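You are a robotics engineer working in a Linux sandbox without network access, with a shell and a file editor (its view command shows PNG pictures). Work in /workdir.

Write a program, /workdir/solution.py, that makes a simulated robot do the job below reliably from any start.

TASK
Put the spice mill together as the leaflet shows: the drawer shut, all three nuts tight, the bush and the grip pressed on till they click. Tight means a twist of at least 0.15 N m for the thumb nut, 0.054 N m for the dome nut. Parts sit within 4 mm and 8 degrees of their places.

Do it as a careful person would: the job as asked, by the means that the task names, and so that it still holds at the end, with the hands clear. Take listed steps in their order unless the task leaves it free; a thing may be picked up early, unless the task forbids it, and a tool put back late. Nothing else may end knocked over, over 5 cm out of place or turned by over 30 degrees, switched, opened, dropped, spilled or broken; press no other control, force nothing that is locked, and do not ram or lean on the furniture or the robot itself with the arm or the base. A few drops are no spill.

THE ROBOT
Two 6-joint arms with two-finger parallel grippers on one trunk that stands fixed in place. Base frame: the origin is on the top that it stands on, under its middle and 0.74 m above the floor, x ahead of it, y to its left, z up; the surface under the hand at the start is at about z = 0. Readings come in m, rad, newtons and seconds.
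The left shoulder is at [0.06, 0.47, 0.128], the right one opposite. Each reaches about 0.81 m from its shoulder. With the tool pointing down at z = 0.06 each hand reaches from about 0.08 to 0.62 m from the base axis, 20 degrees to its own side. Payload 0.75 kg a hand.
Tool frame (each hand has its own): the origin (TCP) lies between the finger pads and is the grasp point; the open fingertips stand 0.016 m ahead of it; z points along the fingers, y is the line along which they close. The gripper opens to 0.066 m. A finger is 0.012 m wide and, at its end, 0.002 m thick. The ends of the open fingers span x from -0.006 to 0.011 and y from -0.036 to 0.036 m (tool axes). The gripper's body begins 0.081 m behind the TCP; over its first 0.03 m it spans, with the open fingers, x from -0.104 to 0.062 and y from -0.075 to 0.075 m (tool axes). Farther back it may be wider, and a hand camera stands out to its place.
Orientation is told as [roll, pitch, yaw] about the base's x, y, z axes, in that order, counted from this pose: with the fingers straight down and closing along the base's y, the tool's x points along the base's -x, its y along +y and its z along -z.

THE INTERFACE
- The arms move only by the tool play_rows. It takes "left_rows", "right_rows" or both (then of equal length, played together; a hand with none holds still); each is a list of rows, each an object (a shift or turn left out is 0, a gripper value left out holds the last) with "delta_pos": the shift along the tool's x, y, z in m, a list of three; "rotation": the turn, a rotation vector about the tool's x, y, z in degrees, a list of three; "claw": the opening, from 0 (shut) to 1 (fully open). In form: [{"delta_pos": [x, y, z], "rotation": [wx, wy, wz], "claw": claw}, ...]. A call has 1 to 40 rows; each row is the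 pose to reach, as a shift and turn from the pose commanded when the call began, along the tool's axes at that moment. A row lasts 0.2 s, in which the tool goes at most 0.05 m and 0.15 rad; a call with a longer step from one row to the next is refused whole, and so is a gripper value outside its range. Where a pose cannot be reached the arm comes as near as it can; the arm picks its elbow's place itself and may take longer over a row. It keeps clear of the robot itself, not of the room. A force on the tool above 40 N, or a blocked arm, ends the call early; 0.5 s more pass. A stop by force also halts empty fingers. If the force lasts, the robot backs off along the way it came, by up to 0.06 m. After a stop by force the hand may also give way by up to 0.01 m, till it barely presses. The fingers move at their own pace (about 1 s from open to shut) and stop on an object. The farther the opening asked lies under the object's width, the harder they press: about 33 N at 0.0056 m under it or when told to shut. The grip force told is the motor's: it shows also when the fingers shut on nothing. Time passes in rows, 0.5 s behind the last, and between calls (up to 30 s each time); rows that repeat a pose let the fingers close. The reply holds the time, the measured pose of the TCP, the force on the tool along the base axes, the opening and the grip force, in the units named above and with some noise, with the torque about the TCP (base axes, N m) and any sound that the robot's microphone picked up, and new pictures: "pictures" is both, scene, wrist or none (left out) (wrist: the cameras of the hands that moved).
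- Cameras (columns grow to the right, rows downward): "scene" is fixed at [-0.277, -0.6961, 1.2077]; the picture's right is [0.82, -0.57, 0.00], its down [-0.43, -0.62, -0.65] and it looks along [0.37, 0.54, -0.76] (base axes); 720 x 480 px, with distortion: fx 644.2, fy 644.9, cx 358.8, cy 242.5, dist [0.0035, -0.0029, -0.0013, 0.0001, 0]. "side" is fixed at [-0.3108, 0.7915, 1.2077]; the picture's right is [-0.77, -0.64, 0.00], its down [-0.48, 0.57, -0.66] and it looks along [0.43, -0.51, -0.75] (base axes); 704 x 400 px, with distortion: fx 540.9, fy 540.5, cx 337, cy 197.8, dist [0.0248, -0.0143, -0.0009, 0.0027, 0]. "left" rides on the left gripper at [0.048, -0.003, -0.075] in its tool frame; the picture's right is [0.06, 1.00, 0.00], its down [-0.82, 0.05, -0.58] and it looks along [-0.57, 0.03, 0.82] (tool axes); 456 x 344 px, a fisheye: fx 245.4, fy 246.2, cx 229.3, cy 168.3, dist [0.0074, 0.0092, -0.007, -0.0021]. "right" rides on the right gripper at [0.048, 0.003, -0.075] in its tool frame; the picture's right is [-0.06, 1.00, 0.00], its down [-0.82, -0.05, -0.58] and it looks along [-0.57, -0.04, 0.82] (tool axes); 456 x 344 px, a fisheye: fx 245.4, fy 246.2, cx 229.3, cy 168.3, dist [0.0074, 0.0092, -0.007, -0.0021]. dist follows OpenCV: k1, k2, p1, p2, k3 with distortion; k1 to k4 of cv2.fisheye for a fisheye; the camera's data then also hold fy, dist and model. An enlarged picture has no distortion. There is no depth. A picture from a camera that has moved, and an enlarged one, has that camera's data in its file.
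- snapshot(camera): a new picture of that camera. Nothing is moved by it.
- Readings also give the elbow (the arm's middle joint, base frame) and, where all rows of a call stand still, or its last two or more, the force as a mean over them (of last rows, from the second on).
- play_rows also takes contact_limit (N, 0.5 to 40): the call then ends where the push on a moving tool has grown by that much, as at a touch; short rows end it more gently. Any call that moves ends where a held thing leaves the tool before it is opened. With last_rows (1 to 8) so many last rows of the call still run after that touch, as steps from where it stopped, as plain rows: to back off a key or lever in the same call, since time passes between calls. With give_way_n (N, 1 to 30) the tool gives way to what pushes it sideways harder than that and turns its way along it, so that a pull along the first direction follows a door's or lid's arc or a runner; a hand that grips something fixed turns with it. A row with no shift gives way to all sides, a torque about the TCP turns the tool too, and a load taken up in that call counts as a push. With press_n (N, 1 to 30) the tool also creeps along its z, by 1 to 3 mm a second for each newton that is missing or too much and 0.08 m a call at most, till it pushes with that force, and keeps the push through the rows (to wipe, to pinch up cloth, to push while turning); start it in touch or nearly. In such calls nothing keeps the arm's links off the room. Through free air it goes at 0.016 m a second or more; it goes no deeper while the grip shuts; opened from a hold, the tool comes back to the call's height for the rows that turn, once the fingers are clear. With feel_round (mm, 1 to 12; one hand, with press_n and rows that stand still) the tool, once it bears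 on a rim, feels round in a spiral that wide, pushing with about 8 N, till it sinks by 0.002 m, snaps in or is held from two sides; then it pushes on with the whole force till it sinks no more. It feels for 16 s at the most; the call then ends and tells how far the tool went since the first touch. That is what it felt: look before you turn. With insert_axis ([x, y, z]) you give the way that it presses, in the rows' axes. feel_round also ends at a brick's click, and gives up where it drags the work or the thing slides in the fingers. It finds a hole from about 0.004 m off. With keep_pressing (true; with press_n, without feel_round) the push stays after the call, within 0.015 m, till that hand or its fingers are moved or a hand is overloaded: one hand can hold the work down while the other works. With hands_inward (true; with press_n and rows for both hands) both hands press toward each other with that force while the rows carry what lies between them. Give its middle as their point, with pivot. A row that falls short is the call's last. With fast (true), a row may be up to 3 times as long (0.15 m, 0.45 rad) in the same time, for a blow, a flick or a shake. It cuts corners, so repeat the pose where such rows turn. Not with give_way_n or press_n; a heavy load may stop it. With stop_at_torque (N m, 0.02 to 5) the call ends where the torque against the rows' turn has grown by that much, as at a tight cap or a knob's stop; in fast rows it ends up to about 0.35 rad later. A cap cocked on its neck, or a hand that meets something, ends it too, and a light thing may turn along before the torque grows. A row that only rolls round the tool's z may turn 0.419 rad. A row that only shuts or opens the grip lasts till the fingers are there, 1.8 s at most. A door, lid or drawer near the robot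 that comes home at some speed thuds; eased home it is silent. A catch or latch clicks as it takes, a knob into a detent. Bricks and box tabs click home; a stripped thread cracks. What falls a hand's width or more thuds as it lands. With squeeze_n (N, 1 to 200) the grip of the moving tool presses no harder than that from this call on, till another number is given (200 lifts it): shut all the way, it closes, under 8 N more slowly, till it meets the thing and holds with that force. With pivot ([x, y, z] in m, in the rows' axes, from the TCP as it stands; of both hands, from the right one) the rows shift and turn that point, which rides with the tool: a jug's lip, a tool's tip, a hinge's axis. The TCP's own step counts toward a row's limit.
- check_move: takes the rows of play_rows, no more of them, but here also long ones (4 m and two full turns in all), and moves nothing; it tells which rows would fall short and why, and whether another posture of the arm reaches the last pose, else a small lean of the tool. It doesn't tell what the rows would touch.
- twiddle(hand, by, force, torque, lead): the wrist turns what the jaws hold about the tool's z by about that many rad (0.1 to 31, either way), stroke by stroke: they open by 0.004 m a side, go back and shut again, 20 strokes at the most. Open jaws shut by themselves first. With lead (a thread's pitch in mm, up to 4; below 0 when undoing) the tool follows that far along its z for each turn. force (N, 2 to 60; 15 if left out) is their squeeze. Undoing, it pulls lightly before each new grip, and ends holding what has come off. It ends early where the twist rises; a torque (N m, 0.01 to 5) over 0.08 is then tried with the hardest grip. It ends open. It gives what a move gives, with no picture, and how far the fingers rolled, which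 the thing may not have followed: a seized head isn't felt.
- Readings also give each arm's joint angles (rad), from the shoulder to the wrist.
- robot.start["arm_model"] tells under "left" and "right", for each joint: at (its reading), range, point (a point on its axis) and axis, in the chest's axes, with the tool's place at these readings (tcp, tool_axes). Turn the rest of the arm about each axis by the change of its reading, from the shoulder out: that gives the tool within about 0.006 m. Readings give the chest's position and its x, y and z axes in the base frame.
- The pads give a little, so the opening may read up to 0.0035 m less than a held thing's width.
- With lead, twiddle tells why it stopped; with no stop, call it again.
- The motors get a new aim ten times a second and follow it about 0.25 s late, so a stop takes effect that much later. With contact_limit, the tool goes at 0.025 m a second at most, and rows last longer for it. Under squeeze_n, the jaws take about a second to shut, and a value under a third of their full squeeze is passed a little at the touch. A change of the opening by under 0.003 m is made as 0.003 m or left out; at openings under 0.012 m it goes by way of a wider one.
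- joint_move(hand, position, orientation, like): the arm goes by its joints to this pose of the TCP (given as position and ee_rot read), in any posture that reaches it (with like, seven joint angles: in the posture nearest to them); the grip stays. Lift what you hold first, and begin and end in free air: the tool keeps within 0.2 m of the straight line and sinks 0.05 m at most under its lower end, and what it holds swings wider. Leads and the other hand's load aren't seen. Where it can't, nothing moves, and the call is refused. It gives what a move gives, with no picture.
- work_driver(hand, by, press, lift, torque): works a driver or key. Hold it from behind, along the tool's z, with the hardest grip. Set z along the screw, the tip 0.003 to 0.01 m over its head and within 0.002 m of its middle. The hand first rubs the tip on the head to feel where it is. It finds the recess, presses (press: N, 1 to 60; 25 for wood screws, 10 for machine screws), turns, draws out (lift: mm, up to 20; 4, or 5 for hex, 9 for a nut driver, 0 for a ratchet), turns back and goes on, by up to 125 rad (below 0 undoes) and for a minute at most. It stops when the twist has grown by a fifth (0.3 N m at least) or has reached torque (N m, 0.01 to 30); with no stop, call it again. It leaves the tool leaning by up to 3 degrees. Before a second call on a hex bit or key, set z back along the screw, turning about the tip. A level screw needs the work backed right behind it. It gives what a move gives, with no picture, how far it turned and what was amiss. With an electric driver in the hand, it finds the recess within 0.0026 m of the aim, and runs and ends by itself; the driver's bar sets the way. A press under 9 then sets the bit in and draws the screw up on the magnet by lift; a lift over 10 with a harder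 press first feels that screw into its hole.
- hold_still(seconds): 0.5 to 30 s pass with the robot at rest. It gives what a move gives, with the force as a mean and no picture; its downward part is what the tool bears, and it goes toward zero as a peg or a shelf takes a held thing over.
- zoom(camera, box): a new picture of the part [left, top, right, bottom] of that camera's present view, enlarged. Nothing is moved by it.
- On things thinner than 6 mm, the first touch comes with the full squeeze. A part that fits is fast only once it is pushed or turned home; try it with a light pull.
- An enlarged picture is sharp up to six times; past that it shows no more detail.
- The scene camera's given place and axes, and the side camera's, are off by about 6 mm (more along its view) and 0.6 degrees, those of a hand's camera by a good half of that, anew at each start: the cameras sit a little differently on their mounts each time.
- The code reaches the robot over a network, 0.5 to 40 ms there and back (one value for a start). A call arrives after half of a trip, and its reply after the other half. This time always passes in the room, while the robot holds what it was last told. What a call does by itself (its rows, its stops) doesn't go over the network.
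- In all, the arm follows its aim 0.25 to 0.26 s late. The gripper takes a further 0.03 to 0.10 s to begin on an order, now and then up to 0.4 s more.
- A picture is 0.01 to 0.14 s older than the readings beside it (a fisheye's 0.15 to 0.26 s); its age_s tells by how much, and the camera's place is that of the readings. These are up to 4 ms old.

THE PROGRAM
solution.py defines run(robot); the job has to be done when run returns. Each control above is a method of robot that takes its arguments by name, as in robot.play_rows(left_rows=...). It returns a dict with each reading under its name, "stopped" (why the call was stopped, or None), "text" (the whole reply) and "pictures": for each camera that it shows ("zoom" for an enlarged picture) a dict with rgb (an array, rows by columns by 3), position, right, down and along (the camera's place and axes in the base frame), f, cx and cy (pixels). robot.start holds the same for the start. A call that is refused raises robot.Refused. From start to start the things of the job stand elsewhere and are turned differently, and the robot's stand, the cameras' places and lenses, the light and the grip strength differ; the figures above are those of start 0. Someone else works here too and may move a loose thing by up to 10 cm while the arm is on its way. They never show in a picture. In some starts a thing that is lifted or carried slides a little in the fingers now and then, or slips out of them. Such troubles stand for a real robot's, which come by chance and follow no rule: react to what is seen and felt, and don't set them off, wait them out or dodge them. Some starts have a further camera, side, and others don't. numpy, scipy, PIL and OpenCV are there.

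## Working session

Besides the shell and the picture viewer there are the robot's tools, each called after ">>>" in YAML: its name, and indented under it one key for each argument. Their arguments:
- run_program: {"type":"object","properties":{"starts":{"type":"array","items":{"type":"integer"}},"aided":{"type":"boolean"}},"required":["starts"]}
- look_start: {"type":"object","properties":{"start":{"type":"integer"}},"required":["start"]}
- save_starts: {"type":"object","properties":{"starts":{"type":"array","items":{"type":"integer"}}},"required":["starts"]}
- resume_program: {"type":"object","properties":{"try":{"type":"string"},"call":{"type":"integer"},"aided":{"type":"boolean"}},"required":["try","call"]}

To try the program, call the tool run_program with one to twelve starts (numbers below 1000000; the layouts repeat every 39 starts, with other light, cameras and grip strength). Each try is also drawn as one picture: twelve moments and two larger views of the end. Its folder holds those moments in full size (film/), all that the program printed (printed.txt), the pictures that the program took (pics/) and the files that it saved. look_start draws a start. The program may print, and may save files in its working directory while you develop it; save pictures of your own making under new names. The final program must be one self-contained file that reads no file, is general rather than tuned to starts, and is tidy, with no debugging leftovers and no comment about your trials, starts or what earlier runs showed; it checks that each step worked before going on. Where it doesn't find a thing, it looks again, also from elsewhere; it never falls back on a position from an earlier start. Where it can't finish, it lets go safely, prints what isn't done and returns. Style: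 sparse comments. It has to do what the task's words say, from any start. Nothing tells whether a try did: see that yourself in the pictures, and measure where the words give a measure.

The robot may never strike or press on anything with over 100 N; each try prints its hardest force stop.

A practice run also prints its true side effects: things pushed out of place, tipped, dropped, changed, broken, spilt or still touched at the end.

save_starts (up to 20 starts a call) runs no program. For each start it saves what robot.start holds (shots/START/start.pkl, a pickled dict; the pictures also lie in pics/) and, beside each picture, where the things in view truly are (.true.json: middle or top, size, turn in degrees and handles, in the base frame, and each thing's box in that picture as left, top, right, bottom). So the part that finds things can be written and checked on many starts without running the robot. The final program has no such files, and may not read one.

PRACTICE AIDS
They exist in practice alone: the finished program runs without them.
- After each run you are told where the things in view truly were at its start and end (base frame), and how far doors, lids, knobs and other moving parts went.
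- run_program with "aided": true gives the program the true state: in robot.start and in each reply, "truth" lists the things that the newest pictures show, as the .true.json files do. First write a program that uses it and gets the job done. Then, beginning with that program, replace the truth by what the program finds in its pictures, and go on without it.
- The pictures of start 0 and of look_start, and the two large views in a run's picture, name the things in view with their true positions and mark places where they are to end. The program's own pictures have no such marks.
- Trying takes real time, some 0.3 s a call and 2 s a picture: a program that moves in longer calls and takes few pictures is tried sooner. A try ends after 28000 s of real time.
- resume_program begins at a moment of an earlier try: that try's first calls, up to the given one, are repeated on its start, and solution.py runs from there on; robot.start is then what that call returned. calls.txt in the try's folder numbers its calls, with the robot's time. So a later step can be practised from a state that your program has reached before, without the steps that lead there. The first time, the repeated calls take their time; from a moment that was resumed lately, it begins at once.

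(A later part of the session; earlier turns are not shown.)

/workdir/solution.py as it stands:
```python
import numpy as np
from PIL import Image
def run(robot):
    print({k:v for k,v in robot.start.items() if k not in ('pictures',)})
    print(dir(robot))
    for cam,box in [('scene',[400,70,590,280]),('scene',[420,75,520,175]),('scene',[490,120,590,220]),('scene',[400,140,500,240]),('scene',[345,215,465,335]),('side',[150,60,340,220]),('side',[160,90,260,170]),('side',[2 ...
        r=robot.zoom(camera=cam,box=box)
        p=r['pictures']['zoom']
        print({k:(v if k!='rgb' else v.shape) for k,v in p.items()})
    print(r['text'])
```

```bash
cd /workdir; mkdir -p v; python3 - <<'EOF'
from PIL import Image
import pickle
for name,rng in (('a',range(0,6)),('b',range(6,12))):
    W=Image.new('RGB',(1440,1440))
    for i,s in enumerate(rng):
        d=pickle.load(open(f'shots/{s}/start.pkl','rb'))
        W.paste(Image.fromarray(d['pictures']['scene']['rgb']),((i%2)*720,(i//2)*480))
    W.save(f'v/scenes_{name}.png')
for s in range(20):
    d=pickle.load(open(f'shots/{s}/start.pkl','rb'))
    print(s,d['left_position'],d['right_position'],d['chest position'],[(k,p['rgb'].shape[:2],p['f']) for k,p in d['pictures'].items()],d['pictures']['scene']['position'],d['arm_model']['left']['point'][0],d['arm_model']['right']['point'][0])
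print(d['pictures']['left'].keys())
EOF
```

```text
0 [0.3964, 0.4694, 0.2747] [0.3416, -0.3129, 0.28] [-0.0001, 0.0, 0.128] [('scene', (480, 720), 644.2), ('right', (344, 456), 245.4), ('left', (344, 456), 245.4), ('side', (400, 704), 540.9)] [-0.277  -0.6961  1.2077] [0.06, 0.47, -0.048] [0.06, -0.47, -0.048]
1 [0.2675, 0.1087, 0.317] [0.3125, -0.1638, 0.2798] [-0.0, -0.0001, 0.1281] [('scene', (480, 720), 644.2), ('right', (344, 456), 245.4), ('left', (344, 456), 245.4), ('side', (400, 704), 410.8)] [-0.7326 -1.1509  1.128 ] [0.06, 0.47, -0.048] [0.06, -0.47, -0.048]
2 [0.3343, 0.2511, 0.2796] [0.3005, -0.4704, 0.3249] [-0.0001, -0.0001, 0.128] [('scene', (480, 720), 644.2), ('right', (344, 456), 245.4), ('left', (344, 456), 245.4), ('side', (400, 704), 540.9)] [-0.0233 -0.9605  1.16  ] [0.06, 0.47, -0.048] [0.06, -0.47, -0.048]
3 [0.3216, 0.1468, 0.279] [0.2724, -0.0948, 0.2791] [0.0002, -0.0001, 0.128] [('scene', (480, 720), 644.2), ('right', (344, 456), 245.4), ('left', (344, 456), 245.4), ('side', (400, 704), 540.9)] [ 0.7107 -0.655   1.2887] [0.06, 0.47, -0.048] [0.06, -0.47, -0.048]
4 [0.3212, 0.1471, 0.2791] [0.3036, -0.1789, 0.2795] [0.0001, 0.0001, 0.128] [('scene', (480, 720), 567.2), ('right', (344, 456), 245.4), ('left', (344, 456), 245.4), ('side', (400, 704), 385.8)] [-0.0072 -0.4801  0.9604] [0.06, 0.47, -0.048] [0.06, -0.47, -0.048]
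5 [0.2717, 0.0977, 0.2789] [0.3241, -0.1393, 0.2791] [-0.0001, -0.0, 0.128] [('scene', (480, 720), 644.2), ('right', (344, 456), 245.4), ('left', (344, 456), 245.4), ('side', (400, 704), 540.9)] [-0.3362  0.7037  1.1975] [0.06, 0.47, -0.048] [0.06, -0.47, -0.048]
6 [0.2715, 0.0966, 0.2789] [0.3068, -0.1749, 0.2797] [-0.0003, 0.0, 0.1279] [('scene', (480, 720), 531.5), ('right', (344, 456), 245.4), ('left', (344, 456), 245.4), ('side', (400, 704), 540.9)] [-0.1227 -0.2588  0.9743] [0.06, 0.47, -0.048] [0.06, -0.47, -0.048]
7 [0.397, 0.4692, 0.3003] [0.3114, -0.2796, 0.3042] [0.0001, -0.0, 0.1278] [('scene', (480, 720), 636.8), ('right', (344, 456), 245.4), ('left', (344, 456), 245.4), ('side', (400, 704), 514.6)] [-0.39    0.5879  0.7727] [0.06, 0.47, -0.048] [0.06, -0.47, -0.048]
8 [0.2898, 0.2032, 0.2798] [0.2788, -0.075, 0.2788] [0.0, -0.0, 0.1278] [('scene', (480, 720), 602.0), ('right', (344, 456), 245.4), ('left', (344, 456), 245.4), ('side', (400, 704), 424.5)] [-0.2618 -0.2344  0.8729] [0.06, 0.47, -0.048] [0.06, -0.47, -0.048]
9 [0.2806, 0.0677, 0.2784] [0.2941, -0.1959, 0.28] [-0.0, -0.0001, 0.1282] [('scene', (480, 720), 492.6), ('right', (344, 456), 245.4), ('left', (344, 456), 245.4), ('side', (400, 704), 466.7)] [0.6864 0.7398 0.815 ] [0.06, 0.47, -0.048] [0.06, -0.47, -0.048]
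10 [0.2759, 0.083, 0.2784] [0.3086, -0.1717, 0.2795] [0.0002, 0.0002, 0.1281] [('scene', (480, 720), 517.1), ('right', (344, 456), 245.4), ('left', (344, 456), 245.4), ('side', (400, 704), 447.0)] [-0.1215 -0.3883  0.9524] [0.06, 0.47, -0.048] [0.06, -0.47, -0.048]
11 [0.2713, 0.0986, 0.2791] [0.2717, -0.0952, 0.2792] [-0.0, -0.0001, 0.1279] [('scene', (480, 720), 644.2), ('right', (344, 456), 245.4), ('left', (344, 456), 245.4), ('side', (400, 704), 409.5)] [-0.2381 -1.0356  0.8512] [0.06, 0.47, -0.048] [0.06, -0.47, -0.048]
12 [0.3969, 0.4692, 0.2999] [0.2944, -0.3778, 0.3064] [0.0002, -0.0, 0.1278] [('scene', (480, 720), 580.2), ('right', (344, 456), 245.4), ('left', (344, 456), 245.4), ('side', (400, 704), 464.0)] [-0.0497  0.5887  0.9189] [0.06, 0.47, -0.048] [0.06, -0.47, -0.048]
13 [0.286, 0.0379, 0.2785] [0.2934, -0.1969, 0.2799] [0.0001, -0.0001, 0.1279] [('scene', (480, 720), 537.5), ('right', (344, 456), 245.4), ('left', (344, 456), 245.4), ('side', (400, 704), 450.2)] [-0.1506  0.4066  1.0024] [0.06, 0.47, -0.048] [0.06, -0.47, -0.048]
14 [0.2606, 0.1251, 0.3166] [0.275, -0.0865, 0.2788] [-0.0001, -0.0002, 0.1279] [('scene', (480, 720), 542.3), ('right', (344, 456), 245.4), ('left', (344, 456), 245.4), ('side', (400, 704), 512.5)] [ 0.4677 -0.7031  0.7371] [0.06, 0.47, -0.048] [0.06, -0.47, -0.048]
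15 [0.3962, 0.4707, 0.2736] [0.3319, -0.2539, 0.28] [0.0001, 0.0001, 0.128] [('scene', (480, 720), 644.2), ('right', (344, 456), 245.4), ('left', (344, 456), 245.4), ('side', (400, 704), 540.9)] [-0.4759  0.8464  1.078 ] [0.06, 0.47, -0.048] [0.06, -0.47, -0.048]
16 [0.3297, 0.127, 0.2787] [0.3133, -0.1627, 0.2792] [0.0001, -0.0, 0.1278] [('scene', (480, 720), 644.2), ('right', (344, 456), 245.4), ('left', (344, 456), 245.4), ('side', (400, 704), 540.9)] [-0.0874 -0.8695  1.0848] [0.06, 0.47, -0.048] [0.06, -0.47, -0.048]
17 [0.3252, 0.1376, 0.2789] [0.3239, -0.1391, 0.279] [0.0, -0.0, 0.1281] [('scene', (480, 720), 644.2), ('right', (344, 456), 245.4), ('left', (344, 456), 245.4), ('side', (400, 704), 540.9)] [-0.5077  0.8948  0.986 ] [0.06, 0.47, -0.048] [0.06, -0.47, -0.048]
18 [0.3006, 0.4706, 0.3247] [0.2829, -0.3086, 0.3496] [-0.0, -0.0, 0.128] [('scene', (480, 720), 519.2), ('right', (344, 456), 245.4), ('left', (344, 456), 245.4), ('side', (400, 704), 540.9)] [ 0.6446 -0.6718  0.8196] [0.06, 0.47, -0.048] [0.06, -0.47, -0.048]
19 [0.2804, 0.0668, 0.2786] [0.2987, -0.1887, 0.2796] [-0.0001, 0.0, 0.128] [('scene', (480, 720), 644.2), ('right', (344, 456), 245.4), ('left', (344, 456), 245.4), ('side', (400, 704), 393.9)] [-0.1641  0.0898  1.4447] [0.06, 0.47, -0.048] [0.06, -0.47, -0.048]
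dict_keys(['position', 'right', 'down', 'along', 'f', 'cx', 'cy', 'fy', 'dist', 'model', 'age_s', 'rgb'])
```

View /workdir/v/scenes_a.png

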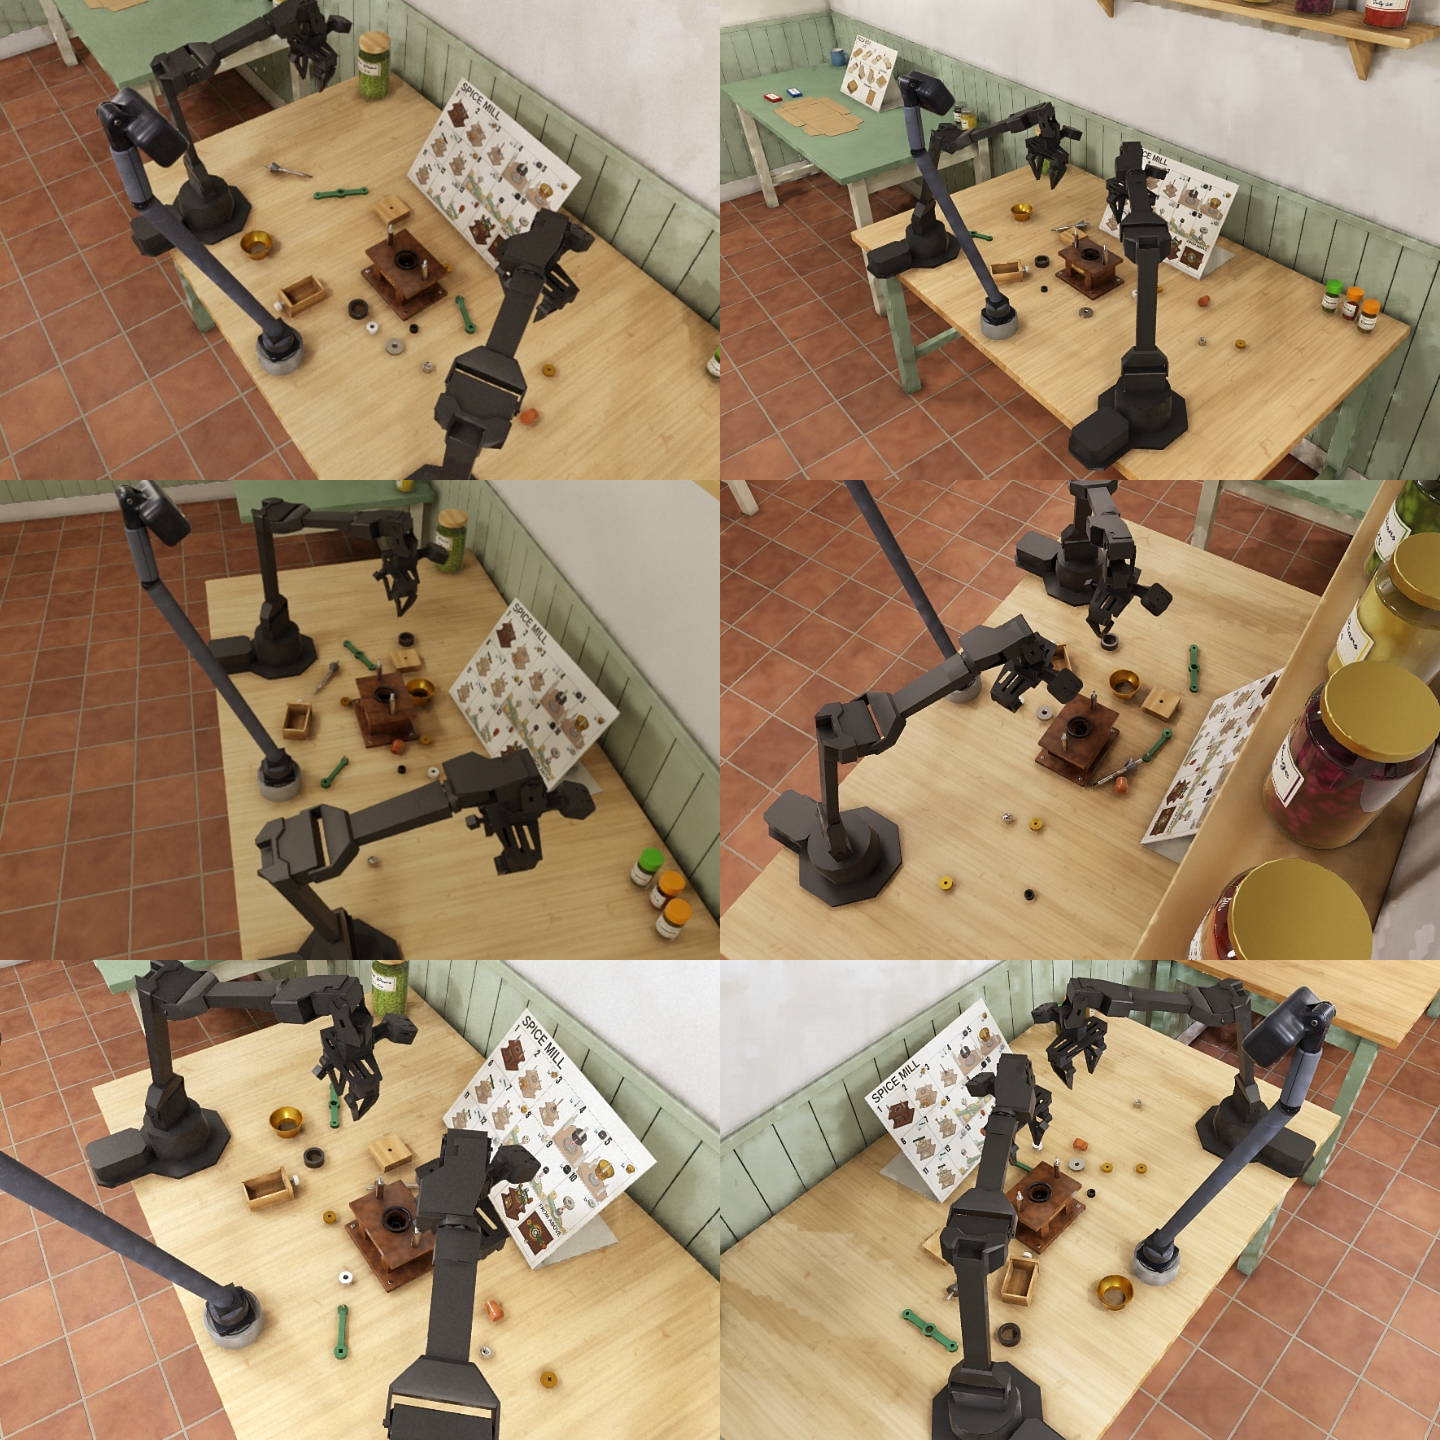

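View /workdir/v/scenes_b.png

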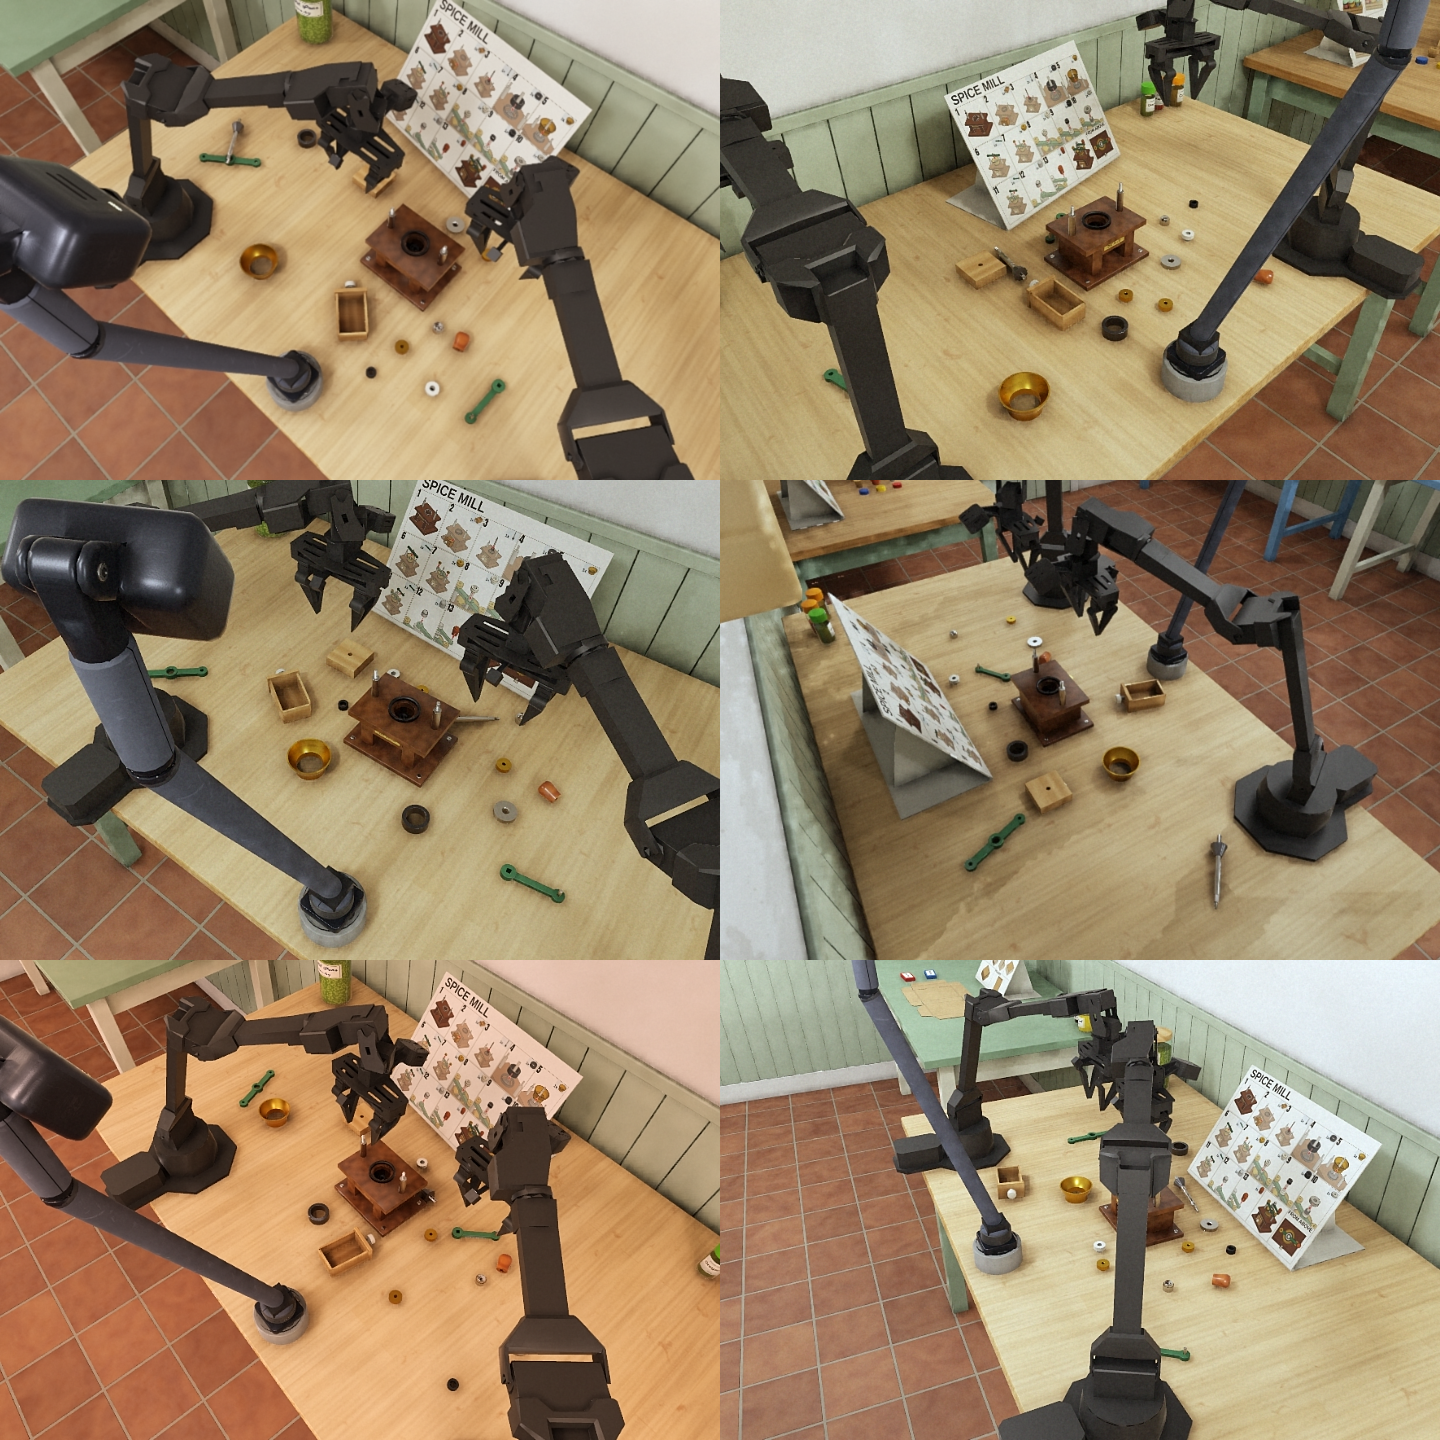

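```bash
cd /workdir; mkdir -p src exp; cat > src/base0.py <<'EOF'
import math
import pickle
import time

import cv2
import numpy as np
from scipy.spatial.transform import Rotation

DOWN = np.diag([-1.0, 1.0, -1.0])
EZ = np.array([0.0, 0.0, 1.0])


def unit(v):
    v = np.asarray(v, float)
    return v / np.linalg.norm(v)


def rot(v):
    return cv2.Rodrigues(np.asarray(v, float).reshape(3, 1))[0]


def rotvec(R):
    return Rotation.from_matrix(R).as_rotvec()


def rz(a):
    return rot([0, 0, a])


def pose(R=None, p=(0, 0, 0)):
    T = np.eye(4)
    if R is not None:
        T[:3, :3] = R
    T[:3, 3] = p
    return T


def inv(T):
    return pose(T[:3, :3].T, -T[:3, :3].T @ T[:3, 3])


def apply(T, P):
    return np.asarray(P, float) @ T[:3, :3].T + T[:3, 3]


def wrap(a, period=2 * math.pi):
    return (a + period / 2) % period - period / 2


def tool_R(heading, lean=0.0, roll=0.0):
    return rz(heading) @ rot([0, -lean, 0]) @ DOWN @ rz(roll)


class Hand:
    def __init__(self, robot, side):
        self.robot, self.side = robot, side
        self.take(robot.start)
        self.cmd = self.T.copy()

    def take(self, r):
        s = self.side
        self.r = r
        self.T = pose(Rotation.from_euler('xyz', r[s + '_ee_rot']).as_matrix() @ DOWN, r[s + '_position'])
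        self.q = np.array(r[s + '_joint angles'])
        self.f = np.array(r[s + '_contact_force'])
        self.tq = np.array(r[s + '_torque'])
        self.opening = r[s + '_opening']
        return r

    def joint(self, T, **kw):
        e = Rotation.from_matrix(T[:3, :3] @ DOWN.T).as_euler('xyz')
        r = self.robot.joint_move(hand=self.side, position=[float(x) for x in T[:3, 3]], orientation=[float(x) for x in e], **kw)
        self.cmd = T.copy()
        return self.take(r)

    def rows(self, poses, claw=None, **kw):
        rows = []
        for i, T in enumerate(poses):
            D = inv(self.cmd) @ T
            row = {'delta_pos': [float(x) for x in D[:3, 3]], 'rotation': [float(x) for x in np.degrees(rotvec(D[:3, :3]))]}
            if claw is not None:
                row['claw'] = claw
            rows.append(row)
        r = self.robot.play_rows(**{self.side + '_rows': rows}, **kw)
        self.cmd = poses[-1].copy()
        return self.take(r)

    def go(self, T, step=0.03, turn=0.12, hold=0, **kw):
        A = self.cmd
        w = rotvec(A[:3, :3].T @ T[:3, :3])
        d = T[:3, 3] - A[:3, 3]
        n = max(1, math.ceil(max(np.linalg.norm(d) / step, np.linalg.norm(w) / turn)))
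        ps = [pose(A[:3, :3] @ rot(w * i / n), A[:3, 3] + d * i / n) for i in range(1, n + 1)] + [T] * hold
        while ps:
            r = self.rows(ps[:40], **kw)
            ps = ps[40:]
            if r['stopped']:
                break
        return r


def project(pic, P):
    R = np.array([pic['right'], pic['down'], pic['along']])
    c = (np.atleast_2d(P) - pic['position']) @ R.T
    r = np.hypot(c[:, 0], c[:, 1])
    if pic.get('model') == 'fisheye':
        th = np.arctan2(r, c[:, 2])
        k = pic['dist']
        s = th * (1 + k[0] * th**2 + k[1] * th**4 + k[2] * th**6 + k[3] * th**8) / np.maximum(r, 1e-9)
    else:
        s = 1 / c[:, 2]
    return np.c_[c[:, 0] * s * pic['f'] + pic['cx'], c[:, 1] * s * pic.get('fy', pic['f']) + pic['cy']]
EOF
cat > exp/e1.py <<'EOF'
def run(robot):
    L, R = Hand(robot, 'left'), Hand(robot, 'right')
    def show(h, tag):
        e = inv(h.cmd) @ h.T
        print(tag, h.side, 't', h.r['t'], 'err mm', np.round((h.T[:3,3]-h.cmd[:3,3])*1000,1), 'deg', np.round(np.degrees(rotvec(e[:3,:3])),2), 'f', h.f, 'q', h.q, h.r['stopped'])
    # leaflet
    T = pose(tool_R(math.radians(25), math.radians(15)), [0.42, -0.05, 0.30])
    r = R.joint(T); show(R, 'a'); print(r['text'])
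    t0=time.time()
    r = robot.snapshot(camera='right'); print(time.time()-t0); print(r['text']); print({k:v for k,v in r['pictures']['right'].items() if k!='rgb'})
    for box in ([130,100,330,250],[150,150,230,210],[230,150,310,210],[0,0,100,75],[0,0,456,344],[200,100,240,130]):
        t0=time.time()
        r = robot.zoom(camera='right', box=box); print(time.time()-t0); print(r['text']); print({k:(v if k!='rgb' else v.shape) for k,v in r['pictures']['zoom'].items()})
    for box in ([410,90,470,150],[450,110,510,170],[490,140,550,200]):
        r = robot.zoom(camera='scene', box=box)
EOF
cat > build.sh <<'EOF'
#!/bin/bash
cat "$@" > /workdir/solution.py
python3 -m py_compile /workdir/solution.py
EOF
chmod +x build.sh; ./build.sh src/base0.py exp/e1.py
```

```text
(no output)
```

>>> run_program:
  starts: [0]
  aided: true

```text
start 0: the program crashed; ended at 0 s after 1 calls; force stops 0; side effects: none; picture: runs/004_start0/film.png
truly, at the start (base frame, m): mill drawer middle [0.104, 0.1, 0.021], turned -91.0 degrees; grinding spindle middle [0.306, 0.481, 0.01], turned 40.0 degrees; grinding ring middle [0.201, -0.002, 0.01], turned -79.0 degrees; brass hopper middle [0.101, 0.286, 0.018], turned -2.0 degrees; mill bridge middle [0.378, 0.332, 0.006], turned 153.0 degrees; spacer middle [0.274, -0.114, 0.006], turned -139.0 degrees; notched collar middle [0.211, -0.126, 0.005], turned 119.0 degrees; mill crank middle [0.392, -0.149, 0.012], turned 67.0 degrees; thumb nut middle [0.44, -0.027, 0.007], turned 46.0 degrees; thumb nut middle [0.44, -0.36, 0.007], turned -18.0 degrees; nylon bush middle [0.197, -0.062, 0.009], turned 127.0 degrees; dome nut middle [0.237, -0.208, 0.01], turned -45.0 degrees; crank grip middle [0.329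, -0.413, 0.013], turned -1.0 degrees; spindle block middle [0.445, 0.2, 0.011], turned -90.0 degrees; split peas jar middle [0.715, 0.65, 0.09], turned -85.0 degrees
truly, at the end (base frame, m): mill drawer middle [0.104, 0.1, 0.021], turned -91.0 degrees; grinding spindle middle [0.306, 0.481, 0.01], turned 40.0 degrees; grinding ring middle [0.201, -0.002, 0.01], turned -79.0 degrees; brass hopper middle [0.101, 0.286, 0.018], turned -2.0 degrees; mill bridge middle [0.378, 0.332, 0.006], turned 153.0 degrees; spacer middle [0.274, -0.114, 0.006], turned -139.0 degrees; notched collar middle [0.211, -0.126, 0.005], turned 119.0 degrees; mill crank middle [0.392, -0.149, 0.012], turned 67.0 degrees; thumb nut middle [0.44, -0.027, 0.007], turned 46.0 degrees; thumb nut middle [0.44, -0.36, 0.007], turned -18.0 degrees; nylon bush middle [0.197, -0.062, 0.009], turned 127.0 degrees; dome nut middle [0.237, -0.208, 0.01], turned -45.0 degrees; crank grip middle [0.329, -0.413, 0.013], turned -1.0 degrees; spindle block middle [0.445, 0.2, 0.011], turned -90.0 degrees; split peas jar middle [0.715, 0.65, 0.09], turned -85.0 degrees
Traceback (most recent call last):
  File "solution.py", line 120, in run
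    r = R.joint(T); show(R, 'a'); print(r['text'])
  File "solution.py", line 72, in joint
    r = self.robot.joint_move(hand=self.side, position=[float(x) for x in T[:3, 3]], orientation=[float(x) for x in e], **kw)
Refused: it found no way there; nothing moved
```

```bash
cd /workdir; cat >> src/base0.py <<'EOF'


SHOULDER = {'left': np.array([0.06, 0.47, 0.128]), 'right': np.array([0.06, -0.47, 0.128])}
UPPER, FORE, WRIST = math.hypot(0.06, 0.3), 0.3, 0.1997
BEND = math.atan2(0.06, 0.3)
LO = np.array([-3.054, -1.815, 0.035, -3.054, -1.8326, -3.054])
HI = np.array([3.054, 1.2217, 3.1067, 3.054, 2.199, 3.054])


def ry(a):
    c, s = math.cos(a), math.sin(a)
    return np.array([[c, 0, s], [0, 1, 0], [-s, 0, c]])


def rz(a):
    c, s = math.cos(a), math.sin(a)
    return np.array([[c, -s, 0], [s, c, 0], [0, 0, 1]])


def fk(side, q):
    s = 1 if side == 'right' else -1
    A = rz(s * q[0])
    elbow = SHOULDER[side] + A @ ry(q[1]) @ [0.06, 0, 0.3]
    B = A @ ry(q[1] + q[2])
    wrist = elbow + B[:, 2] * FORE
    R = B @ rz(s * q[3]) @ ry(q[4]) @ rz(s * q[5])
    return pose(R, wrist + R[:, 2] * WRIST)


def ik(side, T, flip=False):
    s = 1 if side == 'right' else -1
    w = T[:3, 3] - T[:3, 2] * WRIST - SHOULDER[side]
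    h, r, d = math.atan2(w[1], w[0]), math.hypot(w[0], w[1]), np.linalg.norm(w)
    if d > UPPER + FORE - 1e-4 or d < 0.05:
        return None
    a = math.acos((UPPER**2 + d * d - FORE**2) / (2 * UPPER * d))
    e = math.pi - math.acos((UPPER**2 + FORE**2 - d * d) / (2 * UPPER * FORE))
    q1, q2 = math.atan2(r, w[2]) - a - BEND, e + BEND
    M = (rz(h) @ ry(q1 + q2)).T @ T[:3, :3]
    g = -1 if flip else 1
    q4 = g * math.acos(np.clip(M[2, 2], -1, 1))
    q3, q5 = math.atan2(g * M[1, 2], g * M[0, 2]), math.atan2(g * M[2, 1], -g * M[2, 0])
    q = np.array([s * h, q1, q2, s * q3, q4, s * q5])
    return q if np.all(q >= LO) and np.all(q <= HI) else None


def heading(side, p):
    return math.atan2(p[1] - SHOULDER[side][1], p[0] - SHOULDER[side][0])
EOF
python3 - <<'EOF'
import sys; sys.path.insert(0,'src')
from base0 import *
for s in (0,1,2,3):
    d=pickle.load(open(f'shots/{s}/start.pkl','rb'))
    for side in ('left','right'):
        q=np.delete(d['arm_model'][side]['at'],2)
        T=fk(side,q)
        print(np.round(T[:3,3]-d[side+'_position'],4), np.round(ik(side,T)-q,4), np.round(Rotation.from_matrix(T[:3,:3]@DOWN.T).as_euler('xyz')-d[side+'_ee_rot'],4))
EOF
cat > exp/e1.py <<'EOF'
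def cam_look(side, eye, target):
    # tool pose whose camera sits at eye and looks at target
    a = unit(np.array(target)-eye)
    hd = math.atan2(a[1], a[0]); el = math.acos(-a[2])
    R = tool_R(hd, el-math.radians(35))
    return pose(R, np.array(eye) - R @ [0.048, 0, -0.075])

def run(robot):
    L, R = Hand(robot, 'left'), Hand(robot, 'right')
    def show(h, tag):
        e = inv(h.cmd) @ h.T
        print(tag, h.side, 't', h.r['t'], 'err mm', np.round((h.T[:3,3]-h.cmd[:3,3])*1000,1), 'deg', np.round(np.degrees(rotvec(e[:3,:3])),2), 'f', h.f, 'q', h.q, h.r['stopped'])
    T = cam_look('right', np.array([0.36,-0.0,0.33]), [0.6,0.05,0.2])
    print(T, ik('right',T))
    r = R.joint(T); show(R, 'a'); print(r['text'])
    t0=time.time()
    r = robot.snapshot(camera='right'); print(time.time()-t0); print(r['text']); print({k:v for k,v in r['pictures']['right'].items() if k!='rgb'})
    for box in ([130,100,330,250],[150,150,230,210],[230,150,310,210],[0,0,100,75],[0,0,456,344],[200,100,240,130]):
        t0=time.time()
        r = robot.zoom(camera='right', box=box); print(time.time()-t0); print(r['text']); print({k:(v if k!='rgb' else v.shape) for k,v in r['pictures']['zoom'].items()})
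EOF
./build.sh src/base0.py exp/e1.py
```

```text
[ 0.0003 -0.     -0.0001] [-0. -0.  0. -0.  0. -0.] [ 0.0003  0.0005 -0.0009]
[0.0003 0.0005 0.0002] [ 0. -0. -0. -0.  0.  0.] [-0.0006  0.0006  0.0009]
[ 0.0003 -0.0004 -0.0002] [ 0. -0.  0.  0.  0.  0.] [-0.0008  0.0012  0.0008]
[ 0.0002  0.0004 -0.0001] [ 0.  0. -0. -0.  0.  0.] [-0.0003  0.0021  0.0008]
[ 0.0002 -0.0003 -0.0001] [ 0. -0. -0. -0.  0.  0.] [-0.0002  0.0019 -0.0008]
[0.0004 0.     0.0002] [ 0. -0.  0.  0.  0.  0.] [-0.0005 -0.0003  0.0001]
[ 0.0001 -0.0002 -0.0001] [ 0. -0.  0. -0.  0.  0.] [ 0.0003  0.0004 -0.002 ]
[ 0.0004  0.0005 -0.0003] [ 0.  0. -0.  0.  0.  0.] [-0.0007  0.0007  0.0018]
```

>>> run_program:
  starts: [0]

```text
start 0: the program crashed; ended at 0 s after 1 calls; force stops 0; side effects: none; picture: runs/005_start0/film.png
truly, at the start (base frame, m): mill drawer middle [0.104, 0.1, 0.021], turned -91.0 degrees; grinding spindle middle [0.306, 0.481, 0.01], turned 40.0 degrees; grinding ring middle [0.201, -0.002, 0.01], turned -79.0 degrees; brass hopper middle [0.101, 0.286, 0.018], turned -2.0 degrees; mill bridge middle [0.378, 0.332, 0.006], turned 153.0 degrees; spacer middle [0.274, -0.114, 0.006], turned -139.0 degrees; notched collar middle [0.211, -0.126, 0.005], turned 119.0 degrees; mill crank middle [0.392, -0.149, 0.012], turned 67.0 degrees; thumb nut middle [0.44, -0.027, 0.007], turned 46.0 degrees; thumb nut middle [0.44, -0.36, 0.007], turned -18.0 degrees; nylon bush middle [0.197, -0.062, 0.009], turned 127.0 degrees; dome nut middle [0.237, -0.208, 0.01], turned -45.0 degrees; crank grip middle [0.329, -0.413, 0.013], turned -1.0 degrees; spindle block middle [0.445, 0.2, 0.011], turned -90.0 degrees; split peas jar middle [0.715, 0.65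, 0.09], turned -85.0 degrees
truly, at the end (base frame, m): mill drawer middle [0.104, 0.1, 0.021], turned -91.0 degrees; grinding spindle middle [0.306, 0.481, 0.01], turned 40.0 degrees; grinding ring middle [0.201, -0.002, 0.01], turned -79.0 degrees; brass hopper middle [0.101, 0.286, 0.018], turned -2.0 degrees; mill bridge middle [0.378, 0.332, 0.006], turned 153.0 degrees; spacer middle [0.274, -0.114, 0.006], turned -139.0 degrees; notched collar middle [0.211, -0.126, 0.005], turned 119.0 degrees; mill crank middle [0.392, -0.149, 0.012], turned 67.0 degrees; thumb nut middle [0.44, -0.027, 0.007], turned 46.0 degrees; thumb nut middle [0.44, -0.36, 0.007], turned -18.0 degrees; nylon bush middle [0.197, -0.062, 0.009], turned 127.0 degrees; dome nut middle [0.237, -0.208, 0.01], turned -45.0 degrees; crank grip middle [0.329, -0.413, 0.013], turned -1.0 degrees; spindle block middle [0.445, 0.2, 0.011], turned -90.0 degrees; split peas jar middle [0.715, 0.65, 0.09], turned -85.0 degrees
[[-0.87178219 -0.20395425  0.44541944  0.435252  ]
 [-0.18162129  0.97898042  0.09279572  0.0156775 ]
 [-0.45498299  0.         -0.89050013  0.28505167]
 [ 0.          0.          0.          1.        ]] None
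Traceback (most recent call last):
  File "solution.py", line 175, in run
    r = R.joint(T); show(R, 'a'); print(r['text'])
  File "solution.py", line 72, in joint
    r = self.robot.joint_move(hand=self.side, position=[float(x) for x in T[:3, 3]], orientation=[float(x) for x in e], **kw)
Refused: it found no way there; nothing moved
```

```bash
cd /workdir; cat >> src/base0.py <<'EOF'


def cam_look(side, eye, target):
    a = unit(np.array(target) - eye)
    hd = math.atan2(a[1], a[0]); el = math.acos(-a[2])
    R = tool_R(hd, el - math.radians(35))
    return pose(R, np.array(eye) - R @ [0.048, 0, -0.075])


def show(h, tag=''):
    e = inv(h.cmd) @ h.T
    print(tag, h.side, 't', h.r['t'], 'err mm', np.round((h.T[:3,3]-h.cmd[:3,3])*1000,1), 'deg', np.round(np.degrees(rotvec(e[:3,:3])),2), 'f', h.f, 'q', h.q, h.r['stopped'])
EOF
cat > exp/e1.py <<'EOF'
def run(robot):
    L, R = Hand(robot, 'left'), Hand(robot, 'right')
    T = cam_look('left', np.array([0.38,0.12,0.27]), [0.62,0.05,0.2])
    r = L.joint(T); show(L, 'a'); print(r['text'])
    t0=time.time()
    r = robot.snapshot(camera='left'); print(time.time()-t0); print(r['text']); print({k:v for k,v in r['pictures']['left'].items() if k!='rgb'})
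    for box in ([130,100,330,250],[150,150,230,210],[230,150,310,210],[0,0,100,75],[0,0,456,344],[200,100,240,130]):
        t0=time.time()
        r = robot.zoom(camera='left', box=box); print(time.time()-t0); print(r['text']); print({k:(v if k!='rgb' else v.shape) for k,v in r['pictures']['zoom'].items()})
EOF
./build.sh src/base0.py exp/e1.py; python3 -c "
from solution import *
T = cam_look('left', np.array([0.38,0.12,0.27]), [0.62,0.05,0.2]);print(T,ik('left',T))"
```

```text
[[-0.74227332  0.28        0.60879415  0.46128868]
 [ 0.21649639  0.96       -0.17756496  0.0962908 ]
 [-0.63416057  0.         -0.77320138  0.2424496 ]
 [ 0.          0.          0.          1.        ]] [ 0.87984223  0.27402583  1.30914517 -0.43473361  1.00707672  0.7262694 ]
```

>>> run_program:
  starts: [0]
  aided: true

```text
start 0: the program ran to its end; ended at 2 s after 8 calls; force stops 0; side effects: none; picture: runs/006_start0/film.png
truly, at the start (base frame, m): mill drawer middle [0.104, 0.1, 0.021], turned -91.0 degrees; grinding spindle middle [0.306, 0.481, 0.01], turned 40.0 degrees; grinding ring middle [0.201, -0.002, 0.01], turned -79.0 degrees; brass hopper middle [0.101, 0.286, 0.018], turned -2.0 degrees; mill bridge middle [0.378, 0.332, 0.006], turned 153.0 degrees; spacer middle [0.274, -0.114, 0.006], turned -139.0 degrees; notched collar middle [0.211, -0.126, 0.005], turned 119.0 degrees; mill crank middle [0.392, -0.149, 0.012], turned 67.0 degrees; thumb nut middle [0.44, -0.027, 0.007], turned 46.0 degrees; thumb nut middle [0.44, -0.36, 0.007], turned -18.0 degrees; nylon bush middle [0.197, -0.062, 0.009], turned 127.0 degrees; dome nut middle [0.237, -0.208, 0.01], turned -45.0 degrees; crank grip middle [0.329, -0.413, 0.013], turned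 -1.0 degrees; spindle block middle [0.445, 0.2, 0.011], turned -90.0 degrees; split peas jar middle [0.715, 0.65, 0.09], turned -85.0 degrees
truly, at the end (base frame, m): mill drawer middle [0.104, 0.1, 0.021], turned -91.0 degrees; grinding spindle middle [0.306, 0.481, 0.01], turned 40.0 degrees; grinding ring middle [0.201, -0.002, 0.01], turned -79.0 degrees; brass hopper middle [0.101, 0.286, 0.018], turned -2.0 degrees; mill bridge middle [0.378, 0.332, 0.006], turned 153.0 degrees; spacer middle [0.274, -0.114, 0.006], turned -139.0 degrees; notched collar middle [0.211, -0.126, 0.005], turned 119.0 degrees; mill crank middle [0.392, -0.149, 0.012], turned 67.0 degrees; thumb nut middle [0.44, -0.027, 0.007], turned 46.0 degrees; thumb nut middle [0.44, -0.36, 0.007], turned -18.0 degrees; nylon bush middle [0.197, -0.062, 0.009], turned 127.0 degrees; dome nut middle [0.237, -0.208, 0.01], turned -45.0 degrees; crank grip middle [0.329, -0.413, 0.013], turned -1.0 degrees; leaflet middle [0.643, 0.07, 0.133], turned -94.0 degrees; spindle block middle [0.445, 0.2, 0.011], turned -90.0 degrees
ht_gripper_force: 0.0
right_joint angles: [0.51, -0.101, 0.0, 1.513, 0.0, 1.744, 0.506]
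right_elbow: [0.0849, -0.4562, 0.432]
chest position: [-0.0001, 0.0, 0.128]
chest axes: [[1.0, 0.0, 0.0], [0.0, 1.0, 0.0], [0.0, 0.0, 1.0]]
2.1121842861175537
taken
{'position': array([0.3772, 0.1179, 0.2621]), 'right': array([ 0.2345,  0.9719, -0.0207]), 'down': array([ 0.2931, -0.0504,  0.9547]), 'along': array([ 0.9268, -0.2299, -0.2967]), 'f': 245.4, 'cx': 229.3, 'cy': 168.3, 'fy': 246.2, 'dist': array([ 0.0074,  0.0092, -0.007 , -0.0021]), 'model': 'fisheye', 'age_s': 0.185}
1.3694369792938232
2.07 times; it has an f, cx and cy of its own
{'position': array([0.3773, 0.1178, 0.2623]), 'right': array([ 0.2346,  0.9719, -0.0215]), 'down': array([ 0.2912, -0.0492,  0.9554]), 'along': array([ 0.9274, -0.2305, -0.2946]), 'f': 508.5, 'cx': 225.9, 'cy': 211.6, 'age_s': 0.192, 'rgb': (456, 456, 3)}
0.9379189014434814
5.46 times; it has an f, cx and cy of its own
{'position': array([0.3774, 0.1175, 0.2624]), 'right': array([ 0.2343,  0.9719, -0.0225]), 'down': array([ 0.2891, -0.0476,  0.9561]), 'along': array([ 0.9282, -0.2305, -0.2922]), 'f': 1338.8, 'cx': 452.3, 'cy': 160.9, 'age_s': 0.189, 'rgb': (456, 456, 3)}
0.8150701522827148
5.44 times; it has an f, cx and cy of its own
{'position': array([0.3776, 0.1174, 0.2625]), 'right': array([ 0.2343,  0.9719, -0.023 ]), 'down': array([ 0.2877, -0.0467,  0.9565]), 'along': array([ 0.9286, -0.2307, -0.2906]), 'f': 1334.7, 'cx': -3.7, 'cy': 161.1, 'age_s': 0.185, 'rgb': (456, 456, 3)}
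0.960486650466919
1.09 times; it has an f, cx and cy of its own
{'position': array([0.378 , 0.1175, 0.2624]), 'right': array([ 0.2348,  0.9717, -0.0234]), 'down': array([ 0.2864, -0.0461,  0.957 ]), 'along': array([ 0.9289, -0.2313, -0.2891]), 'f': 267.6, 'cx': 573.6, 'cy': 573.6, 'age_s': 0.192, 'rgb': (456, 456, 3)}
0.9287230968475342
0.43 times; it has an f, cx and cy of its own
{'position': array([0.3781, 0.1175, 0.2625]), 'right': array([ 0.2349,  0.9717, -0.0234]), 'down': array([ 0.2857, -0.046 ,  0.9572]), 'along': array([ 0.9291, -0.2315, -0.2884]), 'f': 106.3, 'cx': 227.8, 'cy': 227.8, 'age_s': 0.189, 'rgb': (456, 456, 3)}
0.8094286918640137
6.93 times; it has an f, cx and cy of its own
{'position': array([0.3782, 0.1175, 0.2625]), 'right': array([ 0.2351,  0.9717, -0.0234]), 'down': array([ 0.2851, -0.0459,  0.9574]), 'along': array([ 0.9292, -0.2316, -0.2878]), 'f': 1701.1, 'cx': 294.4, 'cy': 604.7, 'age_s': 0.195, 'rgb': (456, 456, 3)}
```

```bash
cd /workdir; head -8 runs/006_start0/printed.txt; ls runs/006_start0/pics; cat > mont.py <<'EOF'
import sys
from PIL import Image, ImageDraw
def mont(files,out,cols=3,scale=1.0,label=True):
    ims=[Image.open(f).convert('RGB') if isinstance(f,str) else Image.fromarray(f) for f in files]
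    if scale!=1: ims=[i.resize((int(i.width*scale),int(i.height*scale)),Image.LANCZOS) for i in ims]
    w=max(i.width for i in ims); h=max(i.height for i in ims)
    cols=min(cols,len(ims))
    W=Image.new('RGB',(w*cols,h*((len(ims)+cols-1)//cols)))
    d=ImageDraw.Draw(W)
    for k,i in enumerate(ims):
        W.paste(i,((k%cols)*w,(k//cols)*h))
        if label: d.text(((k%cols)*w+3,(k//cols)*h+3),files[k].split('/')[-1] if isinstance(files[k],str) else str(k),fill=(255,0,255))
    W.save(out)
if __name__=='__main__':
    mont(sys.argv[4:],sys.argv[1],int(sys.argv[2]),float(sys.argv[3]))
EOF
python3 mont.py v/a.png 2 1.4 runs/006_start0/pics/00[1-4]*.png
```

```text
a left t 1.8 err mm [ -3.6   1.6 -10.2] deg [-0.57  1.77  0.52] f [-3.3  3.9 -0.1] q [ 0.881  0.283  0.     1.319 -0.424  1.021  0.719] None
t: 1.8
left_position: [0.4577, 0.0979, 0.2322]
left_ee_rot: [0.017, -0.656, -0.295]
left_contact_force: [-3.3, 3.9, -0.1]
left_torque: [0.04, 0.11, 0.02]
left_opening: 0.0659
left_gripper_force: 0.1
000_left.json
000_left.png
000_right.json
000_right.png
000_scene.json
000_scene.png
000_side.json
000_side.png
002_left.json
002_left.png
003_zoom.json
003_zoom.png
004_zoom.json
004_zoom.png
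005_zoom.json
005_zoom.png
006_zoom.json
006_zoom.png
007_zoom.json
007_zoom.png
008_zoom.json
008_zoom.png
```

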